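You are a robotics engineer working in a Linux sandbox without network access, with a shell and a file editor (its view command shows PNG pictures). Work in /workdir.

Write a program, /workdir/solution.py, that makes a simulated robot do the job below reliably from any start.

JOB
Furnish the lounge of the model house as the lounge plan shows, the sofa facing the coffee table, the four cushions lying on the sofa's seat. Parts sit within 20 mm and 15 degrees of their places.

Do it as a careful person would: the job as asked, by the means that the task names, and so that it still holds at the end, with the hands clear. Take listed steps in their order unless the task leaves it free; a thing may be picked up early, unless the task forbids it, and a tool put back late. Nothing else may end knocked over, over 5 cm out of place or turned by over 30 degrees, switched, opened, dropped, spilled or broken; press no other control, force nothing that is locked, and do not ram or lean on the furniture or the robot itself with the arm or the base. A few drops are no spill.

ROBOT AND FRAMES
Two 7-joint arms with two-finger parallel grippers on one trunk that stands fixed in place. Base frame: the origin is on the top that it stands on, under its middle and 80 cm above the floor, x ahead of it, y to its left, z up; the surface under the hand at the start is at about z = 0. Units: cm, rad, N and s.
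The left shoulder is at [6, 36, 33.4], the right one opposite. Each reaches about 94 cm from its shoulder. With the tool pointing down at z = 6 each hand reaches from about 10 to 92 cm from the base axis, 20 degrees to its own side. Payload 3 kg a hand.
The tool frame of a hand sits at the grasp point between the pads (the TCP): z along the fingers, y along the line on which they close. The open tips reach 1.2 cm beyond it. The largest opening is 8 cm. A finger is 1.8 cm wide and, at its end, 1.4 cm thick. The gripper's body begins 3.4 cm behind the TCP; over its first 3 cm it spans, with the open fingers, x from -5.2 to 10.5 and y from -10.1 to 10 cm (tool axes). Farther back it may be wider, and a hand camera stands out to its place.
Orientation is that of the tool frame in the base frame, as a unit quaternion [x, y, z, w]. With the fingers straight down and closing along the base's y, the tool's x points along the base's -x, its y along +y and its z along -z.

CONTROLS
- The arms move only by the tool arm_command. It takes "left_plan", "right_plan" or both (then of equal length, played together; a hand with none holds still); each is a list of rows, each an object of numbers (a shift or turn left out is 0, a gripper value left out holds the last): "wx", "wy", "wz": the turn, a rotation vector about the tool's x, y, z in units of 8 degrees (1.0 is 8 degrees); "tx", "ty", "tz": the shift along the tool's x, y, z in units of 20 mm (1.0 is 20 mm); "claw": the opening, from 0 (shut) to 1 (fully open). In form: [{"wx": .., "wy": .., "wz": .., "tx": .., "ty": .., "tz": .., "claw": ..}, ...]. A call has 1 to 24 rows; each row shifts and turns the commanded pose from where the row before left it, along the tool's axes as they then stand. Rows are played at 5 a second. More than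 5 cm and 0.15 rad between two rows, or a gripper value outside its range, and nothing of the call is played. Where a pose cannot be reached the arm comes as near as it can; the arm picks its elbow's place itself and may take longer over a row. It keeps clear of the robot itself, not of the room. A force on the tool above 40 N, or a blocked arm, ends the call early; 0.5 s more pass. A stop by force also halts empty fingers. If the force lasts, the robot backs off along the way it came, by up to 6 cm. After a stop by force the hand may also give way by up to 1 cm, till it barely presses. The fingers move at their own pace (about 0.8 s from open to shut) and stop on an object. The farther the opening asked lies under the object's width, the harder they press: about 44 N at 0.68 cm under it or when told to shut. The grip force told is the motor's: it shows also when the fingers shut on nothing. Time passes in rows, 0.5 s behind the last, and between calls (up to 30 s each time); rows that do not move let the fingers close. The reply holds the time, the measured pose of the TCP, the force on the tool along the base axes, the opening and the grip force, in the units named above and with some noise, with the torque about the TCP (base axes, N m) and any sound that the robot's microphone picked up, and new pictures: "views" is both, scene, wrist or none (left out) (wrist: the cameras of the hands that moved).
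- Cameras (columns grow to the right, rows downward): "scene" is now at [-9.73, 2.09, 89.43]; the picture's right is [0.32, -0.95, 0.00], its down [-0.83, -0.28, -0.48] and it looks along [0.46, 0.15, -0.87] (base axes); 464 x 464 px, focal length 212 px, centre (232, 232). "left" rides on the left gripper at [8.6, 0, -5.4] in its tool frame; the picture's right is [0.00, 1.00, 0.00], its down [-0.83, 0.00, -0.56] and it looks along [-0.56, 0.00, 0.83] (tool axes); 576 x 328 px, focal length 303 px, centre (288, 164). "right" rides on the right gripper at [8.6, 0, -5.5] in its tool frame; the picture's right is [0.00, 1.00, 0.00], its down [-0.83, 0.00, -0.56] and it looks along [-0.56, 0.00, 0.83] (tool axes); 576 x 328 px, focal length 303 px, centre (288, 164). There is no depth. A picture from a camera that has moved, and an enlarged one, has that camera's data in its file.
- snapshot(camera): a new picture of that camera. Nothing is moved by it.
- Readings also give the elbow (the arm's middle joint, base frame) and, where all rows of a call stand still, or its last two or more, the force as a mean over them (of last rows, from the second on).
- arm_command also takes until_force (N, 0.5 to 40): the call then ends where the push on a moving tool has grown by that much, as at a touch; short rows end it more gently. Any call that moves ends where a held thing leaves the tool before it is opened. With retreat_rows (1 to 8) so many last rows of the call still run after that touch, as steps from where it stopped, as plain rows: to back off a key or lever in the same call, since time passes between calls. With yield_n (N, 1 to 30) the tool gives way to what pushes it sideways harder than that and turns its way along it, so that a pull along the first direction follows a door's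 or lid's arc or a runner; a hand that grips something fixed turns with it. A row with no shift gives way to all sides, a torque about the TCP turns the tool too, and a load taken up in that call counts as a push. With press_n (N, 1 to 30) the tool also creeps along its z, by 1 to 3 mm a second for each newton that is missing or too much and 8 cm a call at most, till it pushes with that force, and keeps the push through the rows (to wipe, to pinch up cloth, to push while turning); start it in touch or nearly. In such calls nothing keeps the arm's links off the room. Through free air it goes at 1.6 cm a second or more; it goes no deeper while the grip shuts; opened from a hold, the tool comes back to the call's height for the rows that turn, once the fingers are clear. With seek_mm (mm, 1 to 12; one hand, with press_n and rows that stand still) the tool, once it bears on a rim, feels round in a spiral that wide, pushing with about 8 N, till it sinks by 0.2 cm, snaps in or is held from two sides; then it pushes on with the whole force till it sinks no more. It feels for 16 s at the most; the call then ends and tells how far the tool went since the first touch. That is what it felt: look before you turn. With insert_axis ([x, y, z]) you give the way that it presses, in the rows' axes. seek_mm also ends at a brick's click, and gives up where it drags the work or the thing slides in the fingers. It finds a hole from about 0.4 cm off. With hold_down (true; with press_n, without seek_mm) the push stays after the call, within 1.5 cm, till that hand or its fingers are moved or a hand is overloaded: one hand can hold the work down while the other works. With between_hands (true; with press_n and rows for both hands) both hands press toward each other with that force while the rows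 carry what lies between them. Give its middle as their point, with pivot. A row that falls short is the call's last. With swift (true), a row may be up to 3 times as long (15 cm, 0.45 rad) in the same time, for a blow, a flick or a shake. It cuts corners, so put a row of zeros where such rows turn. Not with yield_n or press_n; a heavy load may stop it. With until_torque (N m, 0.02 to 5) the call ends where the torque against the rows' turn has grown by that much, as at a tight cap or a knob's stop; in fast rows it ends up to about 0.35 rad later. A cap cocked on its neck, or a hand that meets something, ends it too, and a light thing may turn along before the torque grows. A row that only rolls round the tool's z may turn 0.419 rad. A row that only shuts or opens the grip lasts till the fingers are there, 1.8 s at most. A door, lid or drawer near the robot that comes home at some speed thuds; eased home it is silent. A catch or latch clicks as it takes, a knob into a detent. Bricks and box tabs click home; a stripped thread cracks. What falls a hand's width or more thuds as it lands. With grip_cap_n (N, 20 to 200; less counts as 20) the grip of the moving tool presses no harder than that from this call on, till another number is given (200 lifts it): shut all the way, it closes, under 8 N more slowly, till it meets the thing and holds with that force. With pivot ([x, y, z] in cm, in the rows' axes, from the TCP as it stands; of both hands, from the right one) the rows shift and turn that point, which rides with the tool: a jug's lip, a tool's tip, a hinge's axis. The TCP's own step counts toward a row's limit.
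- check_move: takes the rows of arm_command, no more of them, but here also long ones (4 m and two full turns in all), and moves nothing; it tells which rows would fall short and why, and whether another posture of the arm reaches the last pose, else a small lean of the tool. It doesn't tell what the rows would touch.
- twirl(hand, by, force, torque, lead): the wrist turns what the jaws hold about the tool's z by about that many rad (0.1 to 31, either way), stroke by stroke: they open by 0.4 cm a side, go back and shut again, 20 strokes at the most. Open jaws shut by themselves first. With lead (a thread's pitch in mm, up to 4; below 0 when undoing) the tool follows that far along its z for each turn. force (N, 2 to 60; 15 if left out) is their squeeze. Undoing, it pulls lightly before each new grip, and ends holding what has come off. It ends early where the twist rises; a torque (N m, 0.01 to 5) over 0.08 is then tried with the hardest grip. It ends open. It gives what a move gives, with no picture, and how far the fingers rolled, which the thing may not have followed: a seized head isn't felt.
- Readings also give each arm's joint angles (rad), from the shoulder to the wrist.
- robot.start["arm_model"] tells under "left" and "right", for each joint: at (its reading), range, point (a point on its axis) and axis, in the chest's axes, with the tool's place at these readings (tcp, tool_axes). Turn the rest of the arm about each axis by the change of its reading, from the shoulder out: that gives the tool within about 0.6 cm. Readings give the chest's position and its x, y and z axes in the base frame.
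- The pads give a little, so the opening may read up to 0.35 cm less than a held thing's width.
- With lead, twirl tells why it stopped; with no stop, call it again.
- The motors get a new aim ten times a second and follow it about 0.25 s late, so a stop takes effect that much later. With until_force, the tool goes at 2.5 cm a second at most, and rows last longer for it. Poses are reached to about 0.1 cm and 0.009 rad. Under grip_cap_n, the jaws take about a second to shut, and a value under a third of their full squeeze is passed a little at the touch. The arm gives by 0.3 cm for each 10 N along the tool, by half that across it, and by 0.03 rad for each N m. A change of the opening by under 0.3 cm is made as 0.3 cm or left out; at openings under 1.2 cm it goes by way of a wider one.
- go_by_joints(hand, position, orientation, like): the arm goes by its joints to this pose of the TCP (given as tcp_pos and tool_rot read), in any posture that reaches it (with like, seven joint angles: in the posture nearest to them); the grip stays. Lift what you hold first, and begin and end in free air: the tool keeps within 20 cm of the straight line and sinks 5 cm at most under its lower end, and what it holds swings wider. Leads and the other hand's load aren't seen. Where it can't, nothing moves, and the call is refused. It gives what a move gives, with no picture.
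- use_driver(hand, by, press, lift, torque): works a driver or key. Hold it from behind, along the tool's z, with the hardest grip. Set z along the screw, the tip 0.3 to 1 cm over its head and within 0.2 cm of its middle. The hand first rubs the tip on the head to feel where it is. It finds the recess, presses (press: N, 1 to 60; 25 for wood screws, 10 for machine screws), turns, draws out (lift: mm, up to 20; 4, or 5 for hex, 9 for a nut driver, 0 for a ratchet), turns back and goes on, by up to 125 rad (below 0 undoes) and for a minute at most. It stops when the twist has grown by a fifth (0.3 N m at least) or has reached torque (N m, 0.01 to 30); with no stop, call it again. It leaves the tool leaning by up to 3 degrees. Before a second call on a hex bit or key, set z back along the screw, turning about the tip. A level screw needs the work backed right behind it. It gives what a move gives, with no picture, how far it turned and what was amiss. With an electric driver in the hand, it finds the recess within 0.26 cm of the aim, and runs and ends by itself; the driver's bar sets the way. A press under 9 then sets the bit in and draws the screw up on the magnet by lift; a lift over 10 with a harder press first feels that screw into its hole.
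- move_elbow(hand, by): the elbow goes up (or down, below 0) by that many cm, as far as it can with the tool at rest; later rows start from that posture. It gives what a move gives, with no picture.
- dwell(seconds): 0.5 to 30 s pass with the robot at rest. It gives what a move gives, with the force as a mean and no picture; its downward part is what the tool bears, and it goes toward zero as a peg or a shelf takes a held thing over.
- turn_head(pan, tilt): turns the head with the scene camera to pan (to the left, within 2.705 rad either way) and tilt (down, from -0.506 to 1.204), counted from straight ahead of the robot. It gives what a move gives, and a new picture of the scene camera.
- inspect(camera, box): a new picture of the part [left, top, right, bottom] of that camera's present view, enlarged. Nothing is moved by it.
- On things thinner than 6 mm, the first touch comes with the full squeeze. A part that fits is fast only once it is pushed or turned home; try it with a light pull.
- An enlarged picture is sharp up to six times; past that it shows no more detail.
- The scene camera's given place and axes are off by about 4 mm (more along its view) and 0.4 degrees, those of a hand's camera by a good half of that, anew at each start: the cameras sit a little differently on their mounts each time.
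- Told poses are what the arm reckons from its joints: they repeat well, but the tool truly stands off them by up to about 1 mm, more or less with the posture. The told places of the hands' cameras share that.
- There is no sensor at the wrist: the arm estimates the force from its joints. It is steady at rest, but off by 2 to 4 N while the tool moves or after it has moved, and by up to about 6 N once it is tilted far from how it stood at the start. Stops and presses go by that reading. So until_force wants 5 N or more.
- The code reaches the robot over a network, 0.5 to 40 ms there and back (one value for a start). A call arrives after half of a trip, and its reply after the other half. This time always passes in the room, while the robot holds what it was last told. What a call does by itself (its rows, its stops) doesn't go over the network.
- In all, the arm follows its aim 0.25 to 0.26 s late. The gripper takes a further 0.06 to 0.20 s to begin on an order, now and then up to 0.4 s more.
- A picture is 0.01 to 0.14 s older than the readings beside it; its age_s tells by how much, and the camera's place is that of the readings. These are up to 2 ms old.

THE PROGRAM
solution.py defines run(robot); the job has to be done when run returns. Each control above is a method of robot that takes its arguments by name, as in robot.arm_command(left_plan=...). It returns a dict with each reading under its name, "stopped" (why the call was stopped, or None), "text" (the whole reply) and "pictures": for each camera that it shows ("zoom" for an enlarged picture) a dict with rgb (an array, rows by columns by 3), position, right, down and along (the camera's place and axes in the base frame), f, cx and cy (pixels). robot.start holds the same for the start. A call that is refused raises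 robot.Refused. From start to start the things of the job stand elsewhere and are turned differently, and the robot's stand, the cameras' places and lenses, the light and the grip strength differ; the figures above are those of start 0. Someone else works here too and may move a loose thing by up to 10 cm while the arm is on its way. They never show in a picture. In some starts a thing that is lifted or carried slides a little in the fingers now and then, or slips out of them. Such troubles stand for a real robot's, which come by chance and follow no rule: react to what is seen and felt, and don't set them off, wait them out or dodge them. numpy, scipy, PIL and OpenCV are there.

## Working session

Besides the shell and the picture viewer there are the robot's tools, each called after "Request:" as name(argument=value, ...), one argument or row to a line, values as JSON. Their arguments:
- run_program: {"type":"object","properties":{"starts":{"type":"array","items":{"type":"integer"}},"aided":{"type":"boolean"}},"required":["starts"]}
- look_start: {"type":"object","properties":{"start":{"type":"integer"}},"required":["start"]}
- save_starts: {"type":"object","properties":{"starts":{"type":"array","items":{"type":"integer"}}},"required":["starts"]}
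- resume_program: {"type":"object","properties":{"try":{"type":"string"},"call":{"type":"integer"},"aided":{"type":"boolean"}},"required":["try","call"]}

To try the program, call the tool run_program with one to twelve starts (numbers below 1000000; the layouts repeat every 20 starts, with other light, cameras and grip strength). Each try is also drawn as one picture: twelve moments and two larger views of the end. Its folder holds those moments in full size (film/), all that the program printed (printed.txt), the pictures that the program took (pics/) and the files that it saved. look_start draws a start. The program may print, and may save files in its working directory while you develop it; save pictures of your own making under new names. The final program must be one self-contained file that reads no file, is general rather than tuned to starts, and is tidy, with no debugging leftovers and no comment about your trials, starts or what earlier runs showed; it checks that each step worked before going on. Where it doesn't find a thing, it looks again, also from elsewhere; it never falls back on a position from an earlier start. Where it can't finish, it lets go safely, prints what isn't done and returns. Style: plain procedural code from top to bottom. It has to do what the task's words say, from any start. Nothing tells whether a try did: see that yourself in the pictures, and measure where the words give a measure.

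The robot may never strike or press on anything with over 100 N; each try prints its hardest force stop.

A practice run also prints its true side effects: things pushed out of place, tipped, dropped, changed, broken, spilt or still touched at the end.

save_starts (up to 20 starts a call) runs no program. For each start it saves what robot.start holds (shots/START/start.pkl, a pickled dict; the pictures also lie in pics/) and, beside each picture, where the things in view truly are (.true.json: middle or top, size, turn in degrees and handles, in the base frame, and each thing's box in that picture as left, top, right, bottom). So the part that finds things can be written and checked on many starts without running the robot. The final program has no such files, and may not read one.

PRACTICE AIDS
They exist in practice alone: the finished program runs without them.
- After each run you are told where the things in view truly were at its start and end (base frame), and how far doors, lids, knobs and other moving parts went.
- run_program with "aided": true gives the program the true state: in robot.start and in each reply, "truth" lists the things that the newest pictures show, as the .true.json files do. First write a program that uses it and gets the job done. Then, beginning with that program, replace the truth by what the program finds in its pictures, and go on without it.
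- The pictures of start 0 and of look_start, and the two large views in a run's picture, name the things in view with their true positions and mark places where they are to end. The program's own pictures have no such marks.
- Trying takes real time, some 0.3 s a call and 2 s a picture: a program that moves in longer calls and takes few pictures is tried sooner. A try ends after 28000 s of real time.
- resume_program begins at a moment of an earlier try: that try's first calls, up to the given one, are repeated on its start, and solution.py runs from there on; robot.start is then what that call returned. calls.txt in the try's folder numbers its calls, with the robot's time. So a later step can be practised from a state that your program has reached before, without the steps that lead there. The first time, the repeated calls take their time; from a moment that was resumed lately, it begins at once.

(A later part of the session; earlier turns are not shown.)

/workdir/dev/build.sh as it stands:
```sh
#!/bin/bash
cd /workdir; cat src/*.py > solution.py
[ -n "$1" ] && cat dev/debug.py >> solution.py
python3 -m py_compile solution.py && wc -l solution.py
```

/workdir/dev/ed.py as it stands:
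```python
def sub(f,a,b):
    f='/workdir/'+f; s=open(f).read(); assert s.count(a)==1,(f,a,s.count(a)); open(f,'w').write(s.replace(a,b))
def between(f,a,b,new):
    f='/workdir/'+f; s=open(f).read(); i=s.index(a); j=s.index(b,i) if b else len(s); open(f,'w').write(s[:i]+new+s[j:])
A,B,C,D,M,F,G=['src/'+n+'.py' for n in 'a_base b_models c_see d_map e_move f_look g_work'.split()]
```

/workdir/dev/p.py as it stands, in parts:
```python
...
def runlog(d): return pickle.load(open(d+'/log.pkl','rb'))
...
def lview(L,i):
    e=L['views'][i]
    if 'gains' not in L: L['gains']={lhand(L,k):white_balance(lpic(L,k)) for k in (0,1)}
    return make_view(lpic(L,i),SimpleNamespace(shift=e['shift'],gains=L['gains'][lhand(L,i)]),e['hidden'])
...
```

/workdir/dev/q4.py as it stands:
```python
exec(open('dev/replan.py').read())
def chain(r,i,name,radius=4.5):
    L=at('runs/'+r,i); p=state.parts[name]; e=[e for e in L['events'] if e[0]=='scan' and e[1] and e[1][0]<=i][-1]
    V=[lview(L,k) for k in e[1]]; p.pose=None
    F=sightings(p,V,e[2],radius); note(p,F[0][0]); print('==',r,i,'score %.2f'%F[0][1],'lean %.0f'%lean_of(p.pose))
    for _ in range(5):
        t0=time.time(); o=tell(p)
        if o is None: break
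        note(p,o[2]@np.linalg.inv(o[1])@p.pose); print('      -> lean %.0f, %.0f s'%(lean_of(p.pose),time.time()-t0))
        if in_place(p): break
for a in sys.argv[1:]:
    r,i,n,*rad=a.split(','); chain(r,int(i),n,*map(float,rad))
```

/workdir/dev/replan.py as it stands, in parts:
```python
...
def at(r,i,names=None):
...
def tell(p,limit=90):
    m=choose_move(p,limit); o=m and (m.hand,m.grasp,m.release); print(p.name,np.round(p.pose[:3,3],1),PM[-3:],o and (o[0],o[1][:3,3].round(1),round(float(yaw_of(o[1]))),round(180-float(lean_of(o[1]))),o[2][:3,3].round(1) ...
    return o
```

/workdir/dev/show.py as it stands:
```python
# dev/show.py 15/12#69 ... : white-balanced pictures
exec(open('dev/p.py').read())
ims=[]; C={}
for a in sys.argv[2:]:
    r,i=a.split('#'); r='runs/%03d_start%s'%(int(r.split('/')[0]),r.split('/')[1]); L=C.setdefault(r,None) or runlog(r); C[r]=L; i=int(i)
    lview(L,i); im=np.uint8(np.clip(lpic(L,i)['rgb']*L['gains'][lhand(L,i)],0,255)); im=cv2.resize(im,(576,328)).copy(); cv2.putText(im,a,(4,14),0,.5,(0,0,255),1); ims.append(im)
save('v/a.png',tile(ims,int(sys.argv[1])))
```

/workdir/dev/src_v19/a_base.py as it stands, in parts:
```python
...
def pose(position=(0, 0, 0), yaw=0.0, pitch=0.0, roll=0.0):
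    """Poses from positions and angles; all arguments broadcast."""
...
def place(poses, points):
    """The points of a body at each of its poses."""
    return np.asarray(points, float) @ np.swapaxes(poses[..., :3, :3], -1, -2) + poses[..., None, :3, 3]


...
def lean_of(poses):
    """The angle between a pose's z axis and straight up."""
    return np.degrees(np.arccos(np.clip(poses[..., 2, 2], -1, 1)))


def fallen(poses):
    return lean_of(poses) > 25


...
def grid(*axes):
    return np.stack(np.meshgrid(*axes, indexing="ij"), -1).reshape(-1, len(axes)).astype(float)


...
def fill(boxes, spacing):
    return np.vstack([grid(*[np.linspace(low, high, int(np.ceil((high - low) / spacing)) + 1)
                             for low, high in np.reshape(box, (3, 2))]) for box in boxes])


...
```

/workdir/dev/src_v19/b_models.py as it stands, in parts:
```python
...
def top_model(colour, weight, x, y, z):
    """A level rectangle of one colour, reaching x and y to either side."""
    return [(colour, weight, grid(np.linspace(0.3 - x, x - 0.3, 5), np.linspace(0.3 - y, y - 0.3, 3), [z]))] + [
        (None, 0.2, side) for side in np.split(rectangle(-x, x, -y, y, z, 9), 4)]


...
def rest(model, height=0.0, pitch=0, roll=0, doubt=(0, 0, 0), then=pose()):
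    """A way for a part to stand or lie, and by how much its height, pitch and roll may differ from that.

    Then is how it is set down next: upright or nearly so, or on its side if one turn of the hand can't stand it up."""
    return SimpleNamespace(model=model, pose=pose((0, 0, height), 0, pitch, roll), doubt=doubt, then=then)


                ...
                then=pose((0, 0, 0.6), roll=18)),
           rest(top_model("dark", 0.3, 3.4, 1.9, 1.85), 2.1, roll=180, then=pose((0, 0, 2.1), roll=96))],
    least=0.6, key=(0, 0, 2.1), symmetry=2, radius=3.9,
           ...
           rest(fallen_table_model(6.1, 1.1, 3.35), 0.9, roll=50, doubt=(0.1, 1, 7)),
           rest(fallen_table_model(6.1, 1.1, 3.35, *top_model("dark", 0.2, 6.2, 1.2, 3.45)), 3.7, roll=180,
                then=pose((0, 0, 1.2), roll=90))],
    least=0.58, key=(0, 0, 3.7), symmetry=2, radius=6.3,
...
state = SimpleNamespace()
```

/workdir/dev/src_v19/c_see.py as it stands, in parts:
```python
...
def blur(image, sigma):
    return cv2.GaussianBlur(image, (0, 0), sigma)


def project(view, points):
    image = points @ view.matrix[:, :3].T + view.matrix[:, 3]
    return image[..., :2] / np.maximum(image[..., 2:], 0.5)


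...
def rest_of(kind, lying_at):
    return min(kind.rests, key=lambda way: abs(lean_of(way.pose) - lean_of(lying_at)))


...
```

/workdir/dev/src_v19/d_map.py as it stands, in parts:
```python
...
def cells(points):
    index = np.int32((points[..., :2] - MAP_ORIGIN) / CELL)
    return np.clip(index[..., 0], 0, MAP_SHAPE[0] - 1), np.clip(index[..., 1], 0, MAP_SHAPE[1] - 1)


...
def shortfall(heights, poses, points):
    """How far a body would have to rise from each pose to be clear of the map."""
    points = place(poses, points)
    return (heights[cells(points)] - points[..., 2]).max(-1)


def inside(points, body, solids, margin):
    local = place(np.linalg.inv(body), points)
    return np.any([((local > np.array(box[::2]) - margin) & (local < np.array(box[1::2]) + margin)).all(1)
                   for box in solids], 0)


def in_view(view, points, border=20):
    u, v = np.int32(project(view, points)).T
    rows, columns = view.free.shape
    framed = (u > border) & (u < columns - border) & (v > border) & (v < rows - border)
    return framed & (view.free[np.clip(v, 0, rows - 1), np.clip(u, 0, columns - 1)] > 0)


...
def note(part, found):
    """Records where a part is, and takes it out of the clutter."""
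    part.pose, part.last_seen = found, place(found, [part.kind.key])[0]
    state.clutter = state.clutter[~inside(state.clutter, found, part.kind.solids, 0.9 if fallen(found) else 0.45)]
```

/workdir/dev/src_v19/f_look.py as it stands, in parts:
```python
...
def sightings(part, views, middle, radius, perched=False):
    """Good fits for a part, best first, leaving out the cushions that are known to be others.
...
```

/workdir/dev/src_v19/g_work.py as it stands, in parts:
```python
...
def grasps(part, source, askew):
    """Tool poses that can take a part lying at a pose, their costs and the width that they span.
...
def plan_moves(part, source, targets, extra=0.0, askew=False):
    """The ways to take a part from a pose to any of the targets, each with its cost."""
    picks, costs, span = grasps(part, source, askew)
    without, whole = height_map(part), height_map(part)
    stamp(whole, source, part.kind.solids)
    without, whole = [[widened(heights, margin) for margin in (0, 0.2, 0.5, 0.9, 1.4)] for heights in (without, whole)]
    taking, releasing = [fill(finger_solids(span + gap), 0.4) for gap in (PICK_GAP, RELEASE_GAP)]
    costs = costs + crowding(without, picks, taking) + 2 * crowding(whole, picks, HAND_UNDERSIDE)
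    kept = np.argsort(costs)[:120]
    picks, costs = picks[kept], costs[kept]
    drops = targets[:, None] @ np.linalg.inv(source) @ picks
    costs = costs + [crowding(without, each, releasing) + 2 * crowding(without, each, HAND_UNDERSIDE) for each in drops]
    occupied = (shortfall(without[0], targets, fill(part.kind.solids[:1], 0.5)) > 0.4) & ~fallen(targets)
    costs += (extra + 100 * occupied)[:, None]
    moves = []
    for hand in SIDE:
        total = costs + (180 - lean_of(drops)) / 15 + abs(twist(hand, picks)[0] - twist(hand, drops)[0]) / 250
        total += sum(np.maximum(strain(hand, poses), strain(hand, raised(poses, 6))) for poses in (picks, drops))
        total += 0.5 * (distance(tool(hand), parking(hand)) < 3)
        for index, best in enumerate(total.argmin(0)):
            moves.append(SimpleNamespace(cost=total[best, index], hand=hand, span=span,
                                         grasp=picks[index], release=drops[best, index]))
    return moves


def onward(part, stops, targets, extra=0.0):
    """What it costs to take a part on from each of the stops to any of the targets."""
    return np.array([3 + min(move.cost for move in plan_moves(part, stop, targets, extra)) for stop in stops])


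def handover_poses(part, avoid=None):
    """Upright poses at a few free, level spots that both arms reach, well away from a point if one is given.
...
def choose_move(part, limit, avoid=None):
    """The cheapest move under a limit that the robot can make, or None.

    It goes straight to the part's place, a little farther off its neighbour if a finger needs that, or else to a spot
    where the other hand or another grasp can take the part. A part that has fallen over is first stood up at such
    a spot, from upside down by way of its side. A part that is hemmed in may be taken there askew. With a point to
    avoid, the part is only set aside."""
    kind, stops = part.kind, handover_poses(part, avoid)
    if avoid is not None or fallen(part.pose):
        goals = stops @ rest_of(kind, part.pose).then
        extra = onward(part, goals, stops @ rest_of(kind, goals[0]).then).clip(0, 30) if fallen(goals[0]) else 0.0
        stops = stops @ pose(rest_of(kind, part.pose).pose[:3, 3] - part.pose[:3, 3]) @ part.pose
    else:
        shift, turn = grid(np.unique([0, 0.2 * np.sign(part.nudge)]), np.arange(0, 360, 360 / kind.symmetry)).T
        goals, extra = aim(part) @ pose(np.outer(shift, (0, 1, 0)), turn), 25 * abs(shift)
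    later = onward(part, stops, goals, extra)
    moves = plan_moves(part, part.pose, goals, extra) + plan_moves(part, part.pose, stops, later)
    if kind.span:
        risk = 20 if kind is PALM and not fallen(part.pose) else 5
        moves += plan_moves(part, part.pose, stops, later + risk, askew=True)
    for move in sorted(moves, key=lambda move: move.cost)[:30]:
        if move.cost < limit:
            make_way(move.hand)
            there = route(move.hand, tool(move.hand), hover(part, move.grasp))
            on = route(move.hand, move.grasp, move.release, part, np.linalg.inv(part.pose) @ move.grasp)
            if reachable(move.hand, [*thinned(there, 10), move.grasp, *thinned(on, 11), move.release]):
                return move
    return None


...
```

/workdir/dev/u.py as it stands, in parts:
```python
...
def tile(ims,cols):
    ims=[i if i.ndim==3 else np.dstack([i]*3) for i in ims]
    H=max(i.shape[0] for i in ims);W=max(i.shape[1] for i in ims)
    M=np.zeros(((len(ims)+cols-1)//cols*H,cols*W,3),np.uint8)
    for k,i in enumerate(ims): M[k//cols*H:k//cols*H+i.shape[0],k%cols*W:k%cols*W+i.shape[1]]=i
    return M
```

```bash
cd /workdir && python3 - <<'E'
exec(open('dev/ed.py').read())
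sub(G,'''    occupied = (shortfall(without[0], targets, fill(part.kind.solids[:1], 0.5)) > 0.4) & ~fallen(targets)
    costs += (extra + 100 * occupied)[:, None]
''','''    body = fill(part.kind.solids[:1], 0.5)
    occupied = shortfall(without[0], targets, body) > 0.4
    uneven = np.ptp(without[2][cells(place(targets, body))], axis=1) > 0.2
    costs += (extra + np.where(fallen(targets), 12 * uneven, 100 * occupied))[:, None]
''')
sub(B,'''           rest(top_model("dark", 0.3, 3.4, 1.9, 1.85), 2.1, roll=180, then=pose((0, 0, 2.1), roll=96))],''',
'''           rest(top_model("dark", 0.3, 3.4, 1.9, 1.85), 2.1, roll=180, doubt=(0.1, 1, 3),
                then=pose((0, 0, 2.1), roll=96))],''')
sub(B,'''3.7, roll=180,
                then=pose((0, 0, 1.2), roll=90))],''','''3.7, roll=180,
                doubt=(0.1, 1, 5), then=pose((0, 0, 1.2), roll=90))],''')
E
dev/build.sh debug; cat dev/replan.py; time python3 dev/q4.py 055_start186,69,console 055_start186,75,console 055_start186,159,console 2>&1 | cut -c1-220
```

```text
1361 solution.py
# rebuild a planning state from a run's log: at(run, view)
exec(open('dev/p.py').read())
def at(r,i,names=None):
    L=runlog(r); state.readings={}
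    for h in SIDE:
        P=parking(h); state.readings[h+'_tcp_pos']=P[:3,3]; state.readings[h+'_tool_rot']=Rotation.from_matrix(P[:3,:3]).as_quat()
    state.parts = {name: SimpleNamespace(name=name, kind=kind, spot=np.array(spot), base=base, nudge=nudge, pose=None,last_seen=None, failed=[], missed=[], mistaken=[]) for name, kind, spot, base, nudge in PLAN}
    fix_house(L['house']); e=[e for e in L['events'] if e[0]=='scan' and e[1] and e[1][0]<=i][-1]; state.clutter=e[4].astype(float); T=[]
    for k in range(i,-1,-1):
        for t in L['views'][k]['truth']:
            if t['name'] in KN and 'size' in t:
                same=[o for o in T if o['name']==t['name']]
                if len(same)<(4 if 'cushion' in t['name'] else 1) and all(np.linalg.norm(np.subtract(o['centre'],t['centre']))>1 for o in same): T.append(t)
    pairs=sorted(((np.linalg.norm(t['centre'][:2]-place(state.house,[p.spot])[0,:2]),j,p.name) for j,t in enumerate(T) for p in state.parts.values() if KN[t['name']] is p.kind))
    used=set()
    for d,j,n in pairs:
        p=state.parts[n]; t=T[j]
        if j not in used and p.pose is None: used.add(j); note(p,tpose(t))
    return L
reachable=lambda *a: True; make_way=lambda h: None
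_pm=plan_moves; PM=[]
def plan_moves(*a,**k): o=_pm(*a,**k); PM.append(round(float(min([m.cost for m in o]+[999])),1)); return o
def tell(p,limit=90):
    m=choose_move(p,limit); o=m and (m.hand,m.grasp,m.release); print(p.name,np.round(p.pose[:3,3],1),PM[-3:],o and (o[0],o[1][:3,3].round(1),round(float(yaw_of(o[1]))),round(180-float(lean_of(o[1]))),o[2][:3,3].round(1),round(float(yaw_of(o[2]))),round(180-float(lean_of(o[2])))))
    return o
== 055_start186 69 score 0.68 lean 178
console [46.2 28.5  4.8] [261.9, 266.9, 21.9] ('left', array([42.5, 33.5,  4.9]), 48, 2, array([47.8, 21.1,  5. ]), -132, 2)
      -> lean 178, 12 s
console [44.  26.1  4.9] [20.2, 16.3, 20.2] ('left', array([47.5, 20.8,  4.9]), 48, 42, array([32.8,  1.6,  2.7]), -45, 48)
      -> lean 90, 13 s
console [37.   6.1  1.2] [8.1, 6.0, 9.5] ('right', array([31.4,  3.1,  2.7]), 135, 48, array([18.2, -2.1,  2.3]), 180, 32)
      -> lean 10, 6 s
console [17.   4.   0.2] [2.2, 5.4, 7.5] ('left', array([16.4,  2. ,  3.7]), -90, 10, array([46.1, 34.7,  4.8]), 0, 0)
      -> lean 0, 2 s
== 055_start186 75 score 0.65 lean 170
console [23.1  2.4  3.5] [17.1, 16.9, 20.4] ('right', array([29.1,  4.4,  3.8]), 93, 44, array([12.8,  8.4,  2.8]), -135, 36)
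      -> lean 90, 12 s
console [17.   4.   1.2] [6.5, 7.6, 9.8] ('left', array([20. , -1.6,  2.7]), -135, 48, array([28.2, -0.5,  2.3]), -135, 32)
      -> lean 10, 6 s
console [23.   3.   0.2] [2.5, 3.7, 7.5] ('left', array([23.3,  1.9,  3.7]), -45, 10, array([45.1, 34.6,  4.8]), 0, 0)
      -> lean 0, 2 s
== 055_start186 159 score 0.64 lean 169
console [23.   2.4  3.8] [268.5, 223.5, 227.7] None
real	1m12.358s
user	1m5.416s
sys	0m2.650s
```

```bash
cd /workdir && cat dev/q5.py; cat > /tmp/q.py <<'E'
exec(open('dev/replan.py').read())
for i in (75,159):
    L=at('runs/055_start186',i); p=state.parts['console']; e=[e for e in L['events'] if e[0]=='scan' and e[1] and e[1][0]<=i][-1]
    V=[lview(L,k) for k in e[1]]; p.pose=None
    F=sightings(p,V,e[2],4.5); note(p,F[0][0]); print(i,F[0][1],p.pose.round(2))
    c=state.clutter; c=c[inside(c,p.pose,p.kind.solids,3)]; c=c[c[:,2]>1.2]
    print(len(c),np.unique(c.round(0),axis=0)[:40].tolist())
    picks,costs,span=grasps(p,p.pose,False); print(np.sort(costs)[:12].round(1))
E
python3 /tmp/q.py
```

```text
exec(open('dev/q4.py').read().split('for a in sys')[0])
def why(r,i,name,radius=4.5):
    L=at('runs/'+r,i); p=state.parts[name]; e=[e for e in L['events'] if e[0]=='scan' and e[1] and e[1][0]<=i][-1]
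    V=[lview(L,k) for k in e[1]]; p.pose=None
    F=sightings(p,V,e[2],radius); note(p,F[0][0]); print('==',r,i,p.pose[:3,3].round(1),'lean %.0f'%lean_of(p.pose))
    picks,c,span=grasps(p,p.pose,False)
    without, whole = [[widened(h, m) for m in (0, 0.2, 0.5, 0.9, 1.4)] for h in (height_map(p), height_map())]
    f=crowding(without,picks,fill(finger_solids(span+PICK_GAP),.4)); b=2*crowding(whole,picks,HAND_UNDERSIDE); b2=2*crowding(without,picks,HAND_UNDERSIDE)
    for k in np.argsort(c+f+b)[:14]:
        if c[k]<100:
            pts=place(picks[k],HAND_UNDERSIDE); s=whole[0][cells(pts)]-pts[:,2]
            print('  ',picks[k][:3,3].round(1),'axis',picks[k][:3,2].round(1),'c %.0f fingers %.0f body %.0f/%.0f'%(c[k],f[k],b[k],b2[k]),'worst',pts[s.argmax()].round(1),s.max().round(1),'strain',[round(float(strain(h,picks[k]))) for h in SIDE])
    print('  spots',handover_poses(p)[::8,:3,3].round(1).tolist())
for a in sys.argv[1:]:
    r,i,n,*rad=a.split(','); why(r,int(i),n,*map(float,rad))
75 0.6272087456089133 [[ 1.000e+00  7.000e-02 -1.000e-02  2.308e+01]
 [ 7.000e-02 -9.900e-01  1.400e-01  2.510e+00]
 [ 0.000e+00 -1.400e-01 -9.900e-01  3.590e+00]
 [ 0.000e+00  0.000e+00  0.000e+00  1.000e+00]]
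0 []
[0.5 0.5 0.5 0.5 0.5 0.5 0.5 0.5 2.3 2.3 2.3 2.3]
159 0.5840791133872166 [[ 1.   -0.05  0.   23.03]
 [ 0.05  1.    0.    2.53]
 [ 0.    0.    1.    0.  ]
 [ 0.    0.    0.    1.  ]]
5 [[29.0, 3.0, 4.0], [29.0, 4.0, 4.0]]
[0.  0.  0.5 0.5 0.5 0.5 0.8 0.8 0.8 0.8 1.  1. ]
```

```bash
cd /workdir && python3 dev/q5.py 055_start186,159,console 055_start186,159,console 055_start186,159,console 055_start186,87,console 055_start186,164,console 2>&1 | cut -c1-170 | awk '/^==/{n=0} n++<5'
```

```text
== 055_start186 159 [23.   2.4  3.8] lean 170
   [29.2  1.6  3.9] axis [-0.   0.2 -1. ] c 1 fingers 0 body 0/0 worst [29.2  2.1  7.4] -3.4 strain [101, 0]
   [29.2  1.6  3.9] axis [-0.   0.2 -1. ] c 1 fingers 0 body 0/0 worst [29.2  2.1  7.4] -3.4 strain [0, 101]
   [29.1  3.7  4.3] axis [-0.   0.2 -1. ] c 1 fingers 0 body 0/0 worst [29.2  2.   7.4] -3.4 strain [0, 101]
   [29.1  3.7  4.3] axis [-0.   0.2 -1. ] c 1 fingers 0 body 0/0 worst [29.2  2.   7.4] -3.4 strain [101, 0]
== 055_start186 159 [23.   2.5  0. ] lean 0
   [23.   2.5  3.6] axis [ 0.  0. -1.] c 0 fingers 0 body 0/0 worst [24.2  1.4  7. ] -3.3 strain [0, 0]
   [23.   2.5  3.6] axis [-0. -0. -1.] c 0 fingers 0 body 0/0 worst [21.8  3.6  7. ] -3.3 strain [0, 0]
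   [24.   2.6  3.6] axis [ 0.  0. -1.] c 0 fingers 0 body 0/0 worst [25.2  1.5  7. ] -3.3 strain [0, 0]
   [22.   2.5  3.6] axis [ 0.  0. -1.] c 0 fingers 0 body 0/0 worst [23.2  1.4  7. ] -3.3 strain [0, 0]
== 055_start186 159 [23.   2.4  3.7] lean 170
   [29.   3.7  4.2] axis [-0.   0.2 -1. ] c 1 fingers 0 body 0/0 worst [18.8  1.5  7.3] -3.3 strain [0, 101]
   [29.   3.7  4.2] axis [-0.   0.2 -1. ] c 1 fingers 0 body 0/0 worst [18.8  1.5  7.3] -3.3 strain [101, 0]
   [29.1  1.6  3.8] axis [-0.   0.2 -1. ] c 1 fingers 0 body 0/0 worst [18.8  1.6  7.3] -3.4 strain [101, 1]
   [29.1  1.6  3.8] axis [-0.   0.2 -1. ] c 1 fingers 0 body 0/0 worst [18.8  1.6  7.3] -3.4 strain [0, 102]
== 055_start186 87 [23.1  2.4  3.7] lean 170
   [29.1  3.8  4.2] axis [-0.   0.2 -1. ] c 1 fingers 0 body 0/0 worst [29.2  2.   7.3] -3.3 strain [0, 101]
   [29.1  3.8  4.2] axis [-0.   0.2 -1. ] c 1 fingers 0 body 0/0 worst [29.2  2.   7.3] -3.3 strain [101, 0]
   [29.2  1.6  3.8] axis [-0.   0.2 -1. ] c 1 fingers 0 body 0/0 worst [29.2  2.1  7.3] -3.3 strain [0, 101]
   [29.2  1.6  3.8] axis [-0.   0.2 -1. ] c 1 fingers 0 body 0/0 worst [29.2  2.1  7.3] -3.3 strain [101, 0]
== 055_start186 164 [23.1  2.5  3.6] lean 170
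   [29.1  3.8  4.1] axis [-0.   0.2 -1. ] c 1 fingers 0 body 0/0 worst [29.2  2.1  7.2] -3.4 strain [0, 101]
   [29.1  3.8  4.1] axis [-0.   0.2 -1. ] c 1 fingers 0 body 0/0 worst [29.2  2.1  7.2] -3.4 strain [101, 0]
   [29.3  1.7  3.7] axis [-0.   0.2 -1. ] c 1 fingers 0 body 0/0 worst [29.2  2.2  7.3] -3.4 strain [0, 102]
   [29.3  1.7  3.7] axis [-0.   0.2 -1. ] c 1 fingers 0 body 0/0 worst [29.2  2.2  7.3] -3.4 strain [101, 1]
```

```bash
cd /workdir && cat > /tmp/q.py <<'E'
exec(open('dev/replan.py').read())
i=159
L=at('runs/055_start186',i); p=state.parts['console']; e=[e for e in L['events'] if e[0]=='scan' and e[1] and e[1][0]<=i][-1]
V=[lview(L,k) for k in e[1]]; C=state.clutter
for k in range(4):
    p.pose=None; state.clutter=C
    F=sightings(p,V,e[2],4.5); note(p,F[0][0]); print(i,[(round(float(s),2),round(float(lean_of(f)))) for f,s in F],p.pose[:3,3].round(2),p.pose[2,:3].round(2))
    tell(p); print(handover_poses(p)[::8,:3,3].round(1).tolist())
E
python3 /tmp/q.py 2>&1 | cut -c1-200
```

```text
159 [(0.63, 170), (0.58, 0)] [23.03  2.39  3.8 ] [ 0.    0.18 -0.98]
console [23.   2.4  3.8] [260.1, 19.3, 21.5] ('right', array([16.9,  3.6,  4.2]), 93, 44, array([32.8,  1.7,  2.8]), 135, 36)
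[[37.0, 6.1, 0.0], [26.0, 0.0, 0.0], [44.0, 26.1, 1.2]]
159 [(0.58, 0)] [23.03  2.53  0.  ] [0. 0. 1.]
console [23.   2.5  0. ] [1.9, 2.8, 5.6] ('left', array([23. ,  2.5,  3.6]), 3, 0, array([44.1, 34.6,  4.8]), 0, 0)
[[37.0, 7.1, 0.0], [37.0, 7.1, 0.0]]
159 [(0.63, 170), (0.58, 0)] [22.99  2.42  3.68] [-0.01  0.18 -0.98]
console [23.   2.4  3.7] [260.2, 19.3, 21.5] ('right', array([16.8,  3.7,  4. ]), 93, 44, array([32.8,  1.7,  2.8]), 135, 36)
[[37.0, 6.1, 0.0], [26.0, 0.0, 0.0], [44.0, 26.1, 1.2]]
159 [(0.65, 169), (0.58, 0)] [23.13  2.41  3.73] [-0.03 -0.19 -0.98]
console [23.1  2.4  3.7] [264.9, 223.9, 227.9] None
[[24.0, 1.0, 0.0], [37.0, 6.1, 0.0], [18.0, 3.0, 0.0]]
```

```bash
cd /workdir && python3 - <<'E'
exec(open('dev/ed.py').read())
sub(G,'''    kind, stops = part.kind, handover_poses(part, avoid)
    if avoid is not None or fallen(part.pose):
        goals = stops @ rest_of(kind, part.pose).then
        extra = onward(part, goals, stops @ rest_of(kind, goals[0]).then).clip(0, 30) if fallen(goals[0]) else 0.0
        stops = stops @ pose(rest_of(kind, part.pose).pose[:3, 3] - part.pose[:3, 3]) @ part.pose
    else:
        shift, turn = grid(np.unique([0, 0.2 * np.sign(part.nudge)]), np.arange(0, 360, 360 / kind.symmetry)).T
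''','''    kind, stops = part.kind, handover_poses(part, avoid)
    alike = np.arange(0, 360, 360 / kind.symmetry)
    if avoid is not None or fallen(part.pose):
        goals, extra = stops @ rest_of(kind, part.pose).then, 0.0
        if fallen(goals[0]):
            extra = np.tile(onward(part, goals, stops @ rest_of(kind, goals[0]).then).clip(0, 30), len(alike))
            goals = np.vstack([goals @ pose(yaw=turn) for turn in alike])
        stops = stops @ pose(rest_of(kind, part.pose).pose[:3, 3] - part.pose[:3, 3]) @ part.pose
    else:
        shift, turn = grid(np.unique([0, 0.2 * np.sign(part.nudge)]), alike).T
''')
E
dev/build.sh debug; python3 /tmp/q.py 2>&1 | cut -c1-200; time python3 dev/q4.py 055_start186,69,console 2>&1 | cut -c1-220
```

```text
1364 solution.py
159 [(0.63, 170), (0.58, 0)] [23.03  2.39  3.8 ] [ 0.    0.18 -0.98]
console [23.   2.4  3.8] [257.5, 19.3, 21.5] ('right', array([16.9,  3.6,  4.2]), 93, 44, array([32.8,  1.7,  2.8]), 135, 36)
[[37.0, 6.1, 0.0], [26.0, 0.0, 0.0], [44.0, 26.1, 1.2]]
159 [(0.58, 0)] [23.03  2.53  0.  ] [0. 0. 1.]
console [23.   2.5  0. ] [1.9, 2.8, 5.6] ('left', array([23. ,  2.5,  3.6]), 3, 0, array([44.1, 34.6,  4.8]), 0, 0)
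[[37.0, 7.1, 0.0], [37.0, 7.1, 0.0]]
159 [(0.63, 170), (0.58, 0)] [22.99  2.42  3.68] [-0.01  0.18 -0.98]
console [23.   2.4  3.7] [254.7, 19.3, 21.5] ('right', array([16.8,  3.7,  4. ]), 93, 44, array([32.8,  1.7,  2.8]), 135, 36)
[[37.0, 6.1, 0.0], [26.0, 0.0, 0.0], [44.0, 26.1, 1.2]]
159 [(0.65, 169), (0.58, 0)] [23.13  2.41  3.73] [-0.03 -0.19 -0.98]
console [23.1  2.4  3.7] [15.5, 19.0, 21.5] ('right', array([17. ,  3.6,  4.2]), 93, 43, array([32.8,  1.7,  2.8]), 135, 36)
[[24.0, 1.0, 0.0], [37.0, 6.1, 0.0], [18.0, 3.0, 0.0]]
== 055_start186 69 score 0.68 lean 178
console [46.2 28.5  4.8] [19.1, 41.2, 21.9] ('left', array([42.5, 33.5,  4.9]), 48, 2, array([47.8, 21.1,  5. ]), -132, 2)
      -> lean 178, 17 s
console [44.  26.1  4.9] [20.2, 16.3, 20.2] ('left', array([47.5, 20.8,  4.9]), 48, 42, array([32.8,  1.6,  2.7]), -45, 48)
      -> lean 90, 18 s
console [37.   6.1  1.2] [8.1, 6.0, 9.5] ('right', array([31.4,  3.1,  2.7]), 135, 48, array([18.2, -2.1,  2.3]), 180, 32)
      -> lean 10, 7 s
console [17.   4.   0.2] [2.2, 5.4, 7.5] ('left', array([16.4,  2. ,  3.7]), -90, 10, array([46.1, 34.7,  4.8]), 0, 0)
      -> lean 0, 3 s
real	0m49.937s
user	0m44.533s
sys	0m1.850s
```

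Request:
resume_program(
  try="053_start186",
  call=507,
  aided=true,
)

```text
start 186: the program ran to its end; ended at 4889 s after 2476 calls; force stops 0; side effects: none; picture: runs/056_start186/film.png
truly, at the start (base frame, cm): miniature grey sofa middle [30.0, 53.0, 3.2], turned 0.0 degrees; miniature console table middle [30.6, 9.9, 1.9], turned -81.0 degrees; miniature floor lamp middle [23.4, -3.3, 4.2], turned 88.0 degrees; miniature coffee table middle [39.6, 3.4, 1.1], turned -105.0 degrees; miniature box tree middle [59.7, 41.3, 12.8], turned -90.0 degrees; model house middle [45.0, 51.0, 20.6], turned -90.0 degrees; miniature log middle [58.9, 42.8, 4.7], turned -90.0 degrees; miniature log middle [59.0, 43.5, 4.4], turned -90.0 degrees; miniature dining chair middle [45.9, 65.9, 3.5], turned -90.0 degrees; miniature dining chair middle [42.4, 66.0, 3.5], turned -90.0 degrees; miniature log middle [58.7, 42.0, 4.4], turned -90.0 degrees; miniature log middle [58.7, 43.4, 3.5], turned -90.0 degrees; miniature dining table middle [42.8, 69.4, 3.4], turned -90.0 degrees; keep box lid middle [65.6, -10.0, 5.9], turned to -0.0 degrees (shut 0.0, open 105.0); miniature dining chair middle [42.5, 73.3, 3.5], turned 89.0 degrees; miniature dining chair middle [45.8, 73.6, 3.5], turned 90.0 degrees
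truly, at the end (base frame, cm): miniature grey sofa middle [44.1, 40.9, 3.2], turned -90.0 degrees; miniature cushion middle [38.1, 42.2, 3.7], turned 91.0 degrees; miniature cushion middle [45.8, 42.3, 3.7], turned -90.0 degrees; miniature cushion middle [42.0, 42.2, 3.7], turned -179.0 degrees; miniature cushion middle [49.9, 42.2, 3.7], turned 0.0 degrees; miniature console table middle [46.3, 28.4, 3.1], turned -133.0 degrees; miniature floor lamp middle [54.3, 34.2, 5.4], turned -87.0 degrees; miniature coffee table middle [44.0, 49.3, 2.3], turned -90.0 degrees
truly, parts that move: keep box lid turns from 0 (shut) to 105 (open) degrees: -0 at the start, -0 to -0 on the way, -0 at the end; curing box door turns from 0 (shut) to 115 (open) degrees: 0 at the start, 0 to 0 on the way, 0 at the end; miniature lamp switch slides from 0 (shut) to 4 (open) mm: 0 at the start, 0 to 0 on the way, 0 at the end
 hold of the console.
The fingers didn't get hold of the console.
The fingers didn't get hold of the console.
The fingers didn't get hold of the console.
The fingers didn't get hold of the console.
The fingers didn't get hold of the console.
The fingers didn't get hold of the console.
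The fingers didn't get hold of the console.
The fingers didn't get hold of the console.
The fingers didn't get hold of the console.
The fingers didn't get hold of the console.
The fingers didn't get hold of the console.
The fingers didn't get hold of the console.
The fingers didn't get hold of the console.
The fingers didn't get hold of the console.
The fingers didn't get hold of the console.
The fingers didn't get hold of the console.
The fingers didn't get hold of the console.
The fingers didn't get hold of the console.
The fingers didn't get hold of the console.
The fingers didn't get hold of the console.
The fingers didn't get hold of the console.
The fingers didn't get hold of the console.
The fingers didn't get hold of the console.
The fingers didn't get hold of the console.
The fingers didn't get hold of the console.
The fingers didn't get hold of the console.
The fingers didn't get hold of the console.
The fingers didn't get hold of the console.
The fingers didn't get hold of the console.
The fingers didn't get hold of the console.
The fingers didn't get hold of the console.
The fingers didn't get hold of the console.
The fingers didn't get hold of the console.
The fingers didn't get hold of the console.
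The fingers didn't get hold of the console.
The lamp isn't seen where it was.
The fingers didn't get hold of the console.
The fingers didn't get hold of the console.
The fingers didn't get hold of the console.
The fingers didn't get hold of the console.
The fingers didn't get hold of the console.
The fingers didn't get hold of the console.
The fingers didn't get hold of the console.
The fingers didn't get hold of the console.
The fingers didn't get hold of the console.
The fingers didn't get hold of the console.
The fingers didn't get hold of the console.
The fingers didn't get hold of the console.
The fingers didn't get hold of the console.
The fingers didn't get hold of the console.
The fingers didn't get hold of the console.
The fingers didn't get hold of the console.
The fingers didn't get hold of the console.
The fingers didn't get hold of the console.
The fingers didn't get hold of the console.
The fingers didn't get hold of the console.
Not done: console, palm
```

```bash
cd /workdir; grep -a "plan\|MOVED\|pick\|STOP\|carry\|END\|glance\|lower" runs/056_start186/log.txt | cut -c1-200 | head -60
```

```text
[103]  plan back blue cushion direct/via [12.0, 12.4, 16.5] NONE
[174]  plan console direct/via [6.3, 9.1] left pick [43.7, 30.8, 4.8] yaw -43 lean 0 drop [47.6, 34.6, 4.8] yaw -180 lean 0
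[177]   glance console #68 0.75 err 0.18,0.07,-0.05 yaw -0 lean 0/180 
[182]   lower stop 0.05 F [-0.1, 1.8, -0.4]
[188]   pick FAILED w 8.01
[188] MOVED console False t=324 clock 1119
[199]  plan console direct/via [8.0, 10.9] left pick [42.7, 31.6, 4.8] yaw -43 lean 12 drop [39.3, 34.5, 4.8] yaw 0 lean 12
[202]   glance console #73 0.71 err 0.21,0.10,-0.05 yaw -0 lean 0/180 
[207]   lower stop 0.02 F [-2.5, 2.1, 0.0]
[213]   pick FAILED w 7.92
[213] MOVED console False t=354 clock 1155
[224]  plan console direct/via [9.9, 11.3] left pick [44.8, 29.7, 4.8] yaw -43 lean 0 drop [46.1, 34.6, 4.8] yaw -180 lean 0
[227]   glance console #78 0.72 err 0.17,0.06,-0.05 yaw -0 lean 0/180 
[232]   lower stop -0.05 F [-0.9, 1.3, 0.6]
[238]   pick FAILED w 7.95
[238] MOVED console False t=388 clock 1192
[252]  plan console direct/via [11.9, 12.2] right pick [44.7, 29.7, 4.8] yaw 137 lean 12 drop [42.1, 34.5, 4.8] yaw -180 lean 12
[257]   glance console #83 0.80 err 0.15,-0.02,-0.05 yaw 0 lean 0/180 
[262]   lower stop -0.06 F [1.4, 0.1, 3.6]
[268]   pick FAILED w 7.95
[268] MOVED console False t=428 clock 1243
[287]  plan console direct/via [12.3, 12.2] right pick [43.6, 30.7, 4.8] yaw 137 lean 0 drop [34.5, 9.5, 3.6] yaw 135 lean 0
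[292]   glance console #88 0.67 err 0.25,-0.01,-0.05 yaw -0 lean 0/180 
[297]   lower stop -0.03 F [0.3, 0.5, 2.7]
[303]   pick FAILED w 7.95
[303] MOVED console False t=479 clock 1308
[319]  plan console direct/via [14.0, 14.6] left pick [42.6, 31.5, 4.8] yaw -42 lean 12 drop [39.3, 34.5, 4.8] yaw 0 lean 12
[322]   glance console #93 0.72 err 0.17,0.06,-0.05 yaw -0 lean 0/180 
[327]   lower stop -0.05 F [-1.2, 2.9, 0.3]
[333]   pick FAILED w 8.01
[333] MOVED console False t=523 clock 1360
[344]  plan console direct/via [14.3, 16.7] left pick [43.6, 30.7, 4.8] yaw -42 lean 0 drop [47.6, 34.6, 4.8] yaw -180 lean 0
[347]   glance console #98 0.73 err 0.16,0.07,-0.05 yaw -0 lean 0/180 
[352]   lower stop -0.07 F [-1.1, 1.2, 0.0]
[358]   pick FAILED w 8.01
[358] MOVED console False t=555 clock 1397
[389]  plan back blue cushion direct/via [11.0, 11.4, 15.5] left pick [50.6, -5.7, 1.2] yaw -23 lean 0 drop [50.2, 42.3, 4.5] yaw 1 lean 0
[392]   glance back blue cushion #111 0.89 err 0.08,-0.05,0.00 yaw 1 lean 0/3 
[396]   lower stop 0.17 F [-1.8, 1.3, 3.2]
[397]   pick ok w 1.96
[400]   carry True w 1.93 at [50.2, 42.2, 7.8]
[403]   lower stop 0.09 F [-1.1, 2.9, -0.7]
[409]   glance back blue cushion #112 0.88 err 0.02,-0.01,-0.00 yaw 1 lean 0/0 
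[409] MOVED back blue cushion True t=623 clock 1464
[423]  plan console direct/via [15.2, 14.1] right pick [45.5, 29.1, 4.8] yaw 138 lean 12 drop [36.3, 7.8, 3.6] yaw 135 lean 12
[428]   glance console #117 0.81 err 0.21,0.03,-0.05 yaw 0 lean 0/180 
[433]   lower stop -0.05 F [0.9, 2.0, 1.7]
[439]   pick FAILED w 8.01
[439] MOVED console False t=665 clock 1516
[458]  plan console direct/via [17.9, 16.7] right pick [42.7, 31.6, 4.8] yaw 138 lean 12 drop [33.6, 10.4, 3.6] yaw 135 lean 12
[463]   glance console #122 0.62 err 0.44,-0.19,-0.05 yaw 1 lean 0/180 
[468]   lower stop -0.02 F [2.0, 1.3, 1.5]
[474]   pick FAILED w 7.98
[474] MOVED console False t=718 clock 1581
[490]  plan console direct/via [17.9, 19.4] left pick [44.8, 29.7, 4.8] yaw -43 lean 0 drop [46.0, 34.6, 4.8] yaw -179 lean 0
[493]   glance console #127 0.71 err 0.18,0.09,-0.05 yaw -0 lean 0/180 
[498]   lower stop -0.01 F [-2.0, 2.8, 0.8]
[504]   pick FAILED w 7.92
[504] MOVED console False t=757 clock 1631
[518]  plan console direct/via [19.9, 20.2] right pick [44.8, 29.7, 4.8] yaw 137 lean 12 drop [42.0, 34.6, 4.8] yaw -179 lean 12
```

```bash
cd /workdir && grep -a "search.*console" runs/056_start186/log.txt | cut -c1-200 | head -20; grep -a "search.*console" runs/055_start186/log.txt | cut -c1-200 | head -6; python3 dev/show.py 2 56/186#64 56/186#66 56/186#68 56/186#83
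```

```text
[ 32]    search console table 0.71 err -0.04,-0.11,0.14 yaw 0 lean 175/180; 0.65
[ 42]    search console table 0.58 err -0.91,-2.41,-0.05 yaw 1 lean 0/180; 0.46
[ 52]    search console table 0.54 err -13.74,-40.12,-1.19 yaw 41 lean 115/180; 0.50
[ 62]    search console table 0.70 err 0.09,0.01,-0.08 yaw 1 lean 178/180; 0.62
[173]    search console table 0.58 err 0.09,0.03,-0.05 yaw 0 lean 0/180; 0.30
[198]    search console table 0.60 err 0.01,-0.06,-0.05 yaw 0 lean 0/180; 0.48
[223]    search console table 0.60 err 0.02,-0.05,-0.05 yaw 0 lean 0/180; 0.42
[248]    search console table 0.60 err 0.02,-0.06,-0.05 yaw 0 lean 0/180; 0.37
[283]    search console table 0.61 err 0.01,-0.06,-0.05 yaw 0 lean 0/180; 0.31
[318]    search console table 0.59 err -0.02,-0.10,-0.05 yaw 1 lean 0/180; 0.34
[343]    search console table 0.59 err 0.03,-0.05,-0.05 yaw 1 lean 0/180; 0.45
[419]    search console table 0.60 err 0.04,-0.02,-0.05 yaw 1 lean 0/180; 0.44
[454]    search console table 0.60 err 0.03,-0.04,-0.05 yaw 1 lean 0/180; 0.44
[489]    search console table 0.60 err 0.06,-0.01,-0.05 yaw 0 lean 0/180; 0.33
[514]    search console table 0.61 err 0.05,-0.03,-0.05 yaw 0 lean 0/180; 0.40
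[549]    search console table 0.60 err -0.03,-0.09,-0.05 yaw 1 lean 0/180; 0.39
[574]    search console table 0.60 err 0.03,-0.07,-0.05 yaw 0 lean 0/180; 0.42
[609]    search console table 0.60 err 0.02,-0.04,-0.05 yaw 1 lean 0/180; 0.32
[654]    search console table 0.60 err 0.03,-0.03,-0.05 yaw 1 lean 0/180; 0.34
[679]    search console table 0.61 err 0.02,-0.05,-0.05 yaw 1 lean 0/180; 0.48
[ 22]    search console table 0.57 err -0.28,-12.40,-1.50 yaw 42 lean 102/180; 0.45
[ 32]    search console table 0.71 err 0.06,0.18,-0.05 yaw 1 lean 180/180; 0.64
[ 42]    search console table 0.64 err -0.34,-0.57,-0.36 yaw 1 lean 107/180; 0.58
[ 52]    search console table 0.52 err -13.84,-40.18,-1.15 yaw 41 lean 114/180; 0.48
[ 62]    search console table 0.68 err 0.12,0.04,-0.05 yaw 1 lean 180/180; 0.61
[200]    search console table 0.71 err 0.07,0.08,-0.05 yaw 1 lean 180/180; 0.59
```

View /workdir/v/a.png

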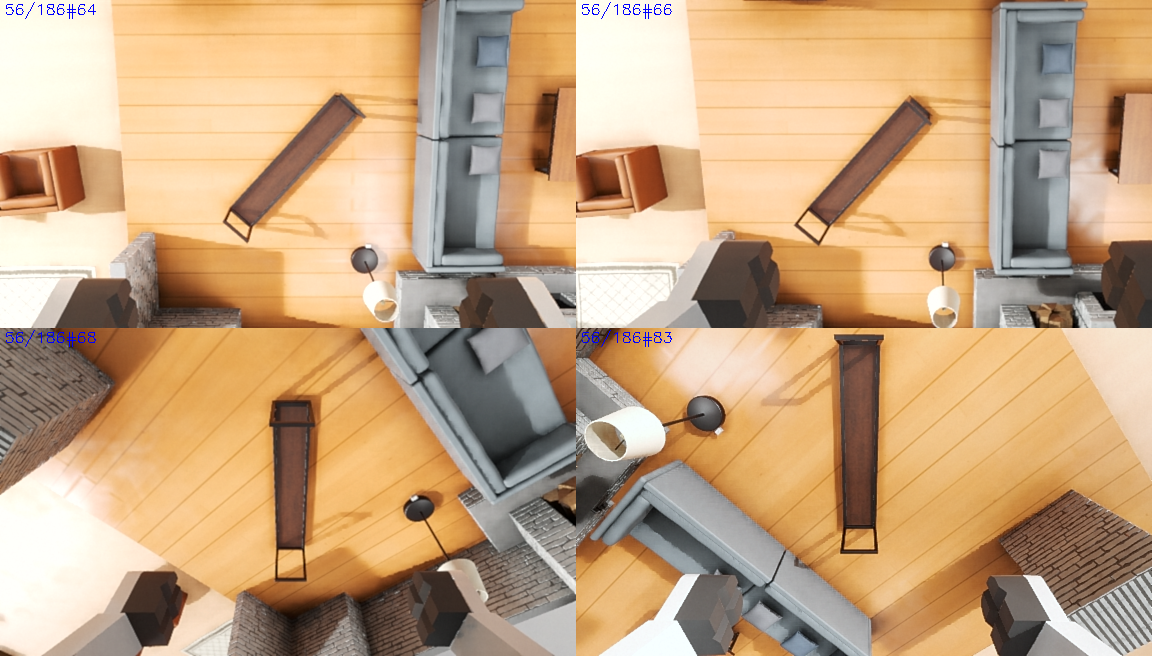

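```bash
cd /workdir && cat dev/p.py && cat > /tmp/q.py <<'E'
exec(open('dev/p.py').read())
import glob,os
for r in sorted(glob.glob('runs/05[2-6]_*')):
    if not os.path.exists(r+'/log.pkl'): continue
    L=runlog(r); rows={}
    for i,v in enumerate(L['views']):
        for t in v['truth']:
            if t['name'] in('miniature console table','miniature coffee table') and t.get('tilt',0)>160 and len(rows.get(t['name'],[]))<60:
                V=lview(L,i); c=np.array(t['centre'],float); c[2]+=-t['size'][2]/2+0.25
                if not in_view(V,c[None],10)[0]: continue
                u,w=np.int32(project(V,c[None]))[0]
                red,green,blue=cv2.split(blur(V.log,1.0)); light=np.exp(np.maximum(red,blue))-20
                rows.setdefault(t['name'],[]).append((light[w,u]/np.percentile(light,75),(blue-red)[w,u],(green-(red+blue)/2)[w,u],(red-green)[w,u]))
    for n,x in rows.items():
        print(r,n[10:],len(x),*[np.percentile(np.array(x)[:,k],(10,50,90)).round(2) for k in range(4)])
    del L
E
python3 /tmp/q.py
```

```text
import sys,time; sys.path.insert(0,'dev')
from u import *
for f in sorted(glob.glob('src/*.py')): exec(compile(open(f).read(),f,'exec'))
state.random=np.random.default_rng(0)
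MOUNT=np.eye(4); MOUNT[:3,:3]=np.array([[0,1,0],[-.8277,0,-.5612],[-.5612,0,.8277]]).T; MOUNT[:3,3]=[8.6,0,-5.47]
def tool_of(c):
    T=np.eye(4); T[:3,:3]=np.array([c['right'],c['down'],c['along']]).T; T[:3,3]=c['position']; return T@np.linalg.inv(MOUNT)
def fing(c,w=8): return [place(tool_of(c),corners(np.add(b,(-.1,.1)*3))) for b in finger_solids(w)]
def draw(im,v,model,T,sc=1):
    for col,w,S in model:
        for p in project(v,place(T,S[:,:3])):
            cv2.circle(im,tuple(np.int32(((p+.5)*sc-.5)*16)),16,(255,0,255) if col is None else (0,255,255) if w>0 else (0,0,255),-1,cv2.LINE_AA,4)
KN={'miniature grey sofa':SOFA,'miniature cushion':CUSHION,'miniature console table':CONSOLE,'miniature potted palm':PALM,'miniature floor lamp':LAMP,'miniature coffee table':COFFEE_TABLE}
KK=dict(sofa=SOFA,cushion=CUSHION,console=CONSOLE,palm=PALM,lamp=LAMP,coffee=COFFEE_TABLE)
def tpose(t): return pose([t['centre'][0],t['centre'][1],t['centre'][2]-t['size'][2]/2],t['yaw']+90)
def views_of(s,names):
    D=data(s); F=pickle.load(open('dev/fc.pkl','rb'))
    return [make_view(D[n][0],F[s],fing(D[n][0])) for n in names.split()]
def runlog(d): return pickle.load(open(d+'/log.pkl','rb'))
def lpic(L,i): return dict(L['views'][i]['picture'],rgb=cv2.imdecode(L['views'][i]['picture']['rgb'],1))
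def lhand(L,i):
    e=L['views'][i]; return min(SIDE,key=lambda h:np.linalg.norm(np.subtract(e['readings'][h+'_tcp_pos'],e['picture']['position'])))
def lview(L,i):
    e=L['views'][i]
    if 'gains' not in L: L['gains']={lhand(L,k):white_balance(lpic(L,k)) for k in (0,1)}
    return make_view(lpic(L,i),SimpleNamespace(shift=e['shift'],gains=L['gains'][lhand(L,i)]),e['hidden'])
def ltruth(L,ids):
    T=[]
    for i in ids[::-1]:
        for t in L['views'][i]['truth']:
            if 'size' in t and not any(t['name']==o['name'] and np.linalg.norm(np.subtract(t['centre'],o['centre']))<0.4 for o in T): T.append(t)
    return T
def terr(kind,P,truth):
    c=[t for t in truth if KN.get(t['name']) is kind]
    if not c: return None
    t=min(c,key=lambda t:np.linalg.norm(np.array(t['centre'])-P[:3,3]))
    return np.array([*(place(P,[(0,0,t['size'][2]/2)])[0]-t['centre']),wrap(yaw_of(P)-t['yaw']-90,360/kind.symmetry),lean_of(P),t['tilt']])
runs/052_start191 coffee table 60 [0.32 0.47 0.54] [-0.39 -0.35 -0.26] [-0.07 -0.06 -0.05] [0.17 0.24 0.27]
runs/052_start194 console table 60 [0.33 0.36 0.41] [-0.43 -0.32 -0.3 ] [-0.08 -0.07 -0.06] [0.22 0.24 0.3 ]
runs/053_start186 console table 60 [0.38 0.42 0.49] [-0.54 -0.45 -0.4 ] [-0.1  -0.08 -0.08] [0.29 0.31 0.38]
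runs/053_start195 console table 13 [0.42 0.44 0.52] [-0.59 -0.53 -0.51] [-0.1  -0.1  -0.08] [0.35 0.36 0.39]
runs/054_start191 console table 37 [0.41 0.43 0.49] [-0.56 -0.5  -0.46] [-0.1  -0.1  -0.09] [0.32 0.35 0.38]
runs/055_start186 console table 60 [0.46 0.54 0.61] [-0.57 -0.48 -0.31] [-0.1  -0.09 -0.06] [0.21 0.33 0.38]
runs/056_start186 console table 60 [0.47 0.54 0.6 ] [-0.51 -0.48 -0.39] [-0.1  -0.09 -0.07] [0.26 0.32 0.36]
```

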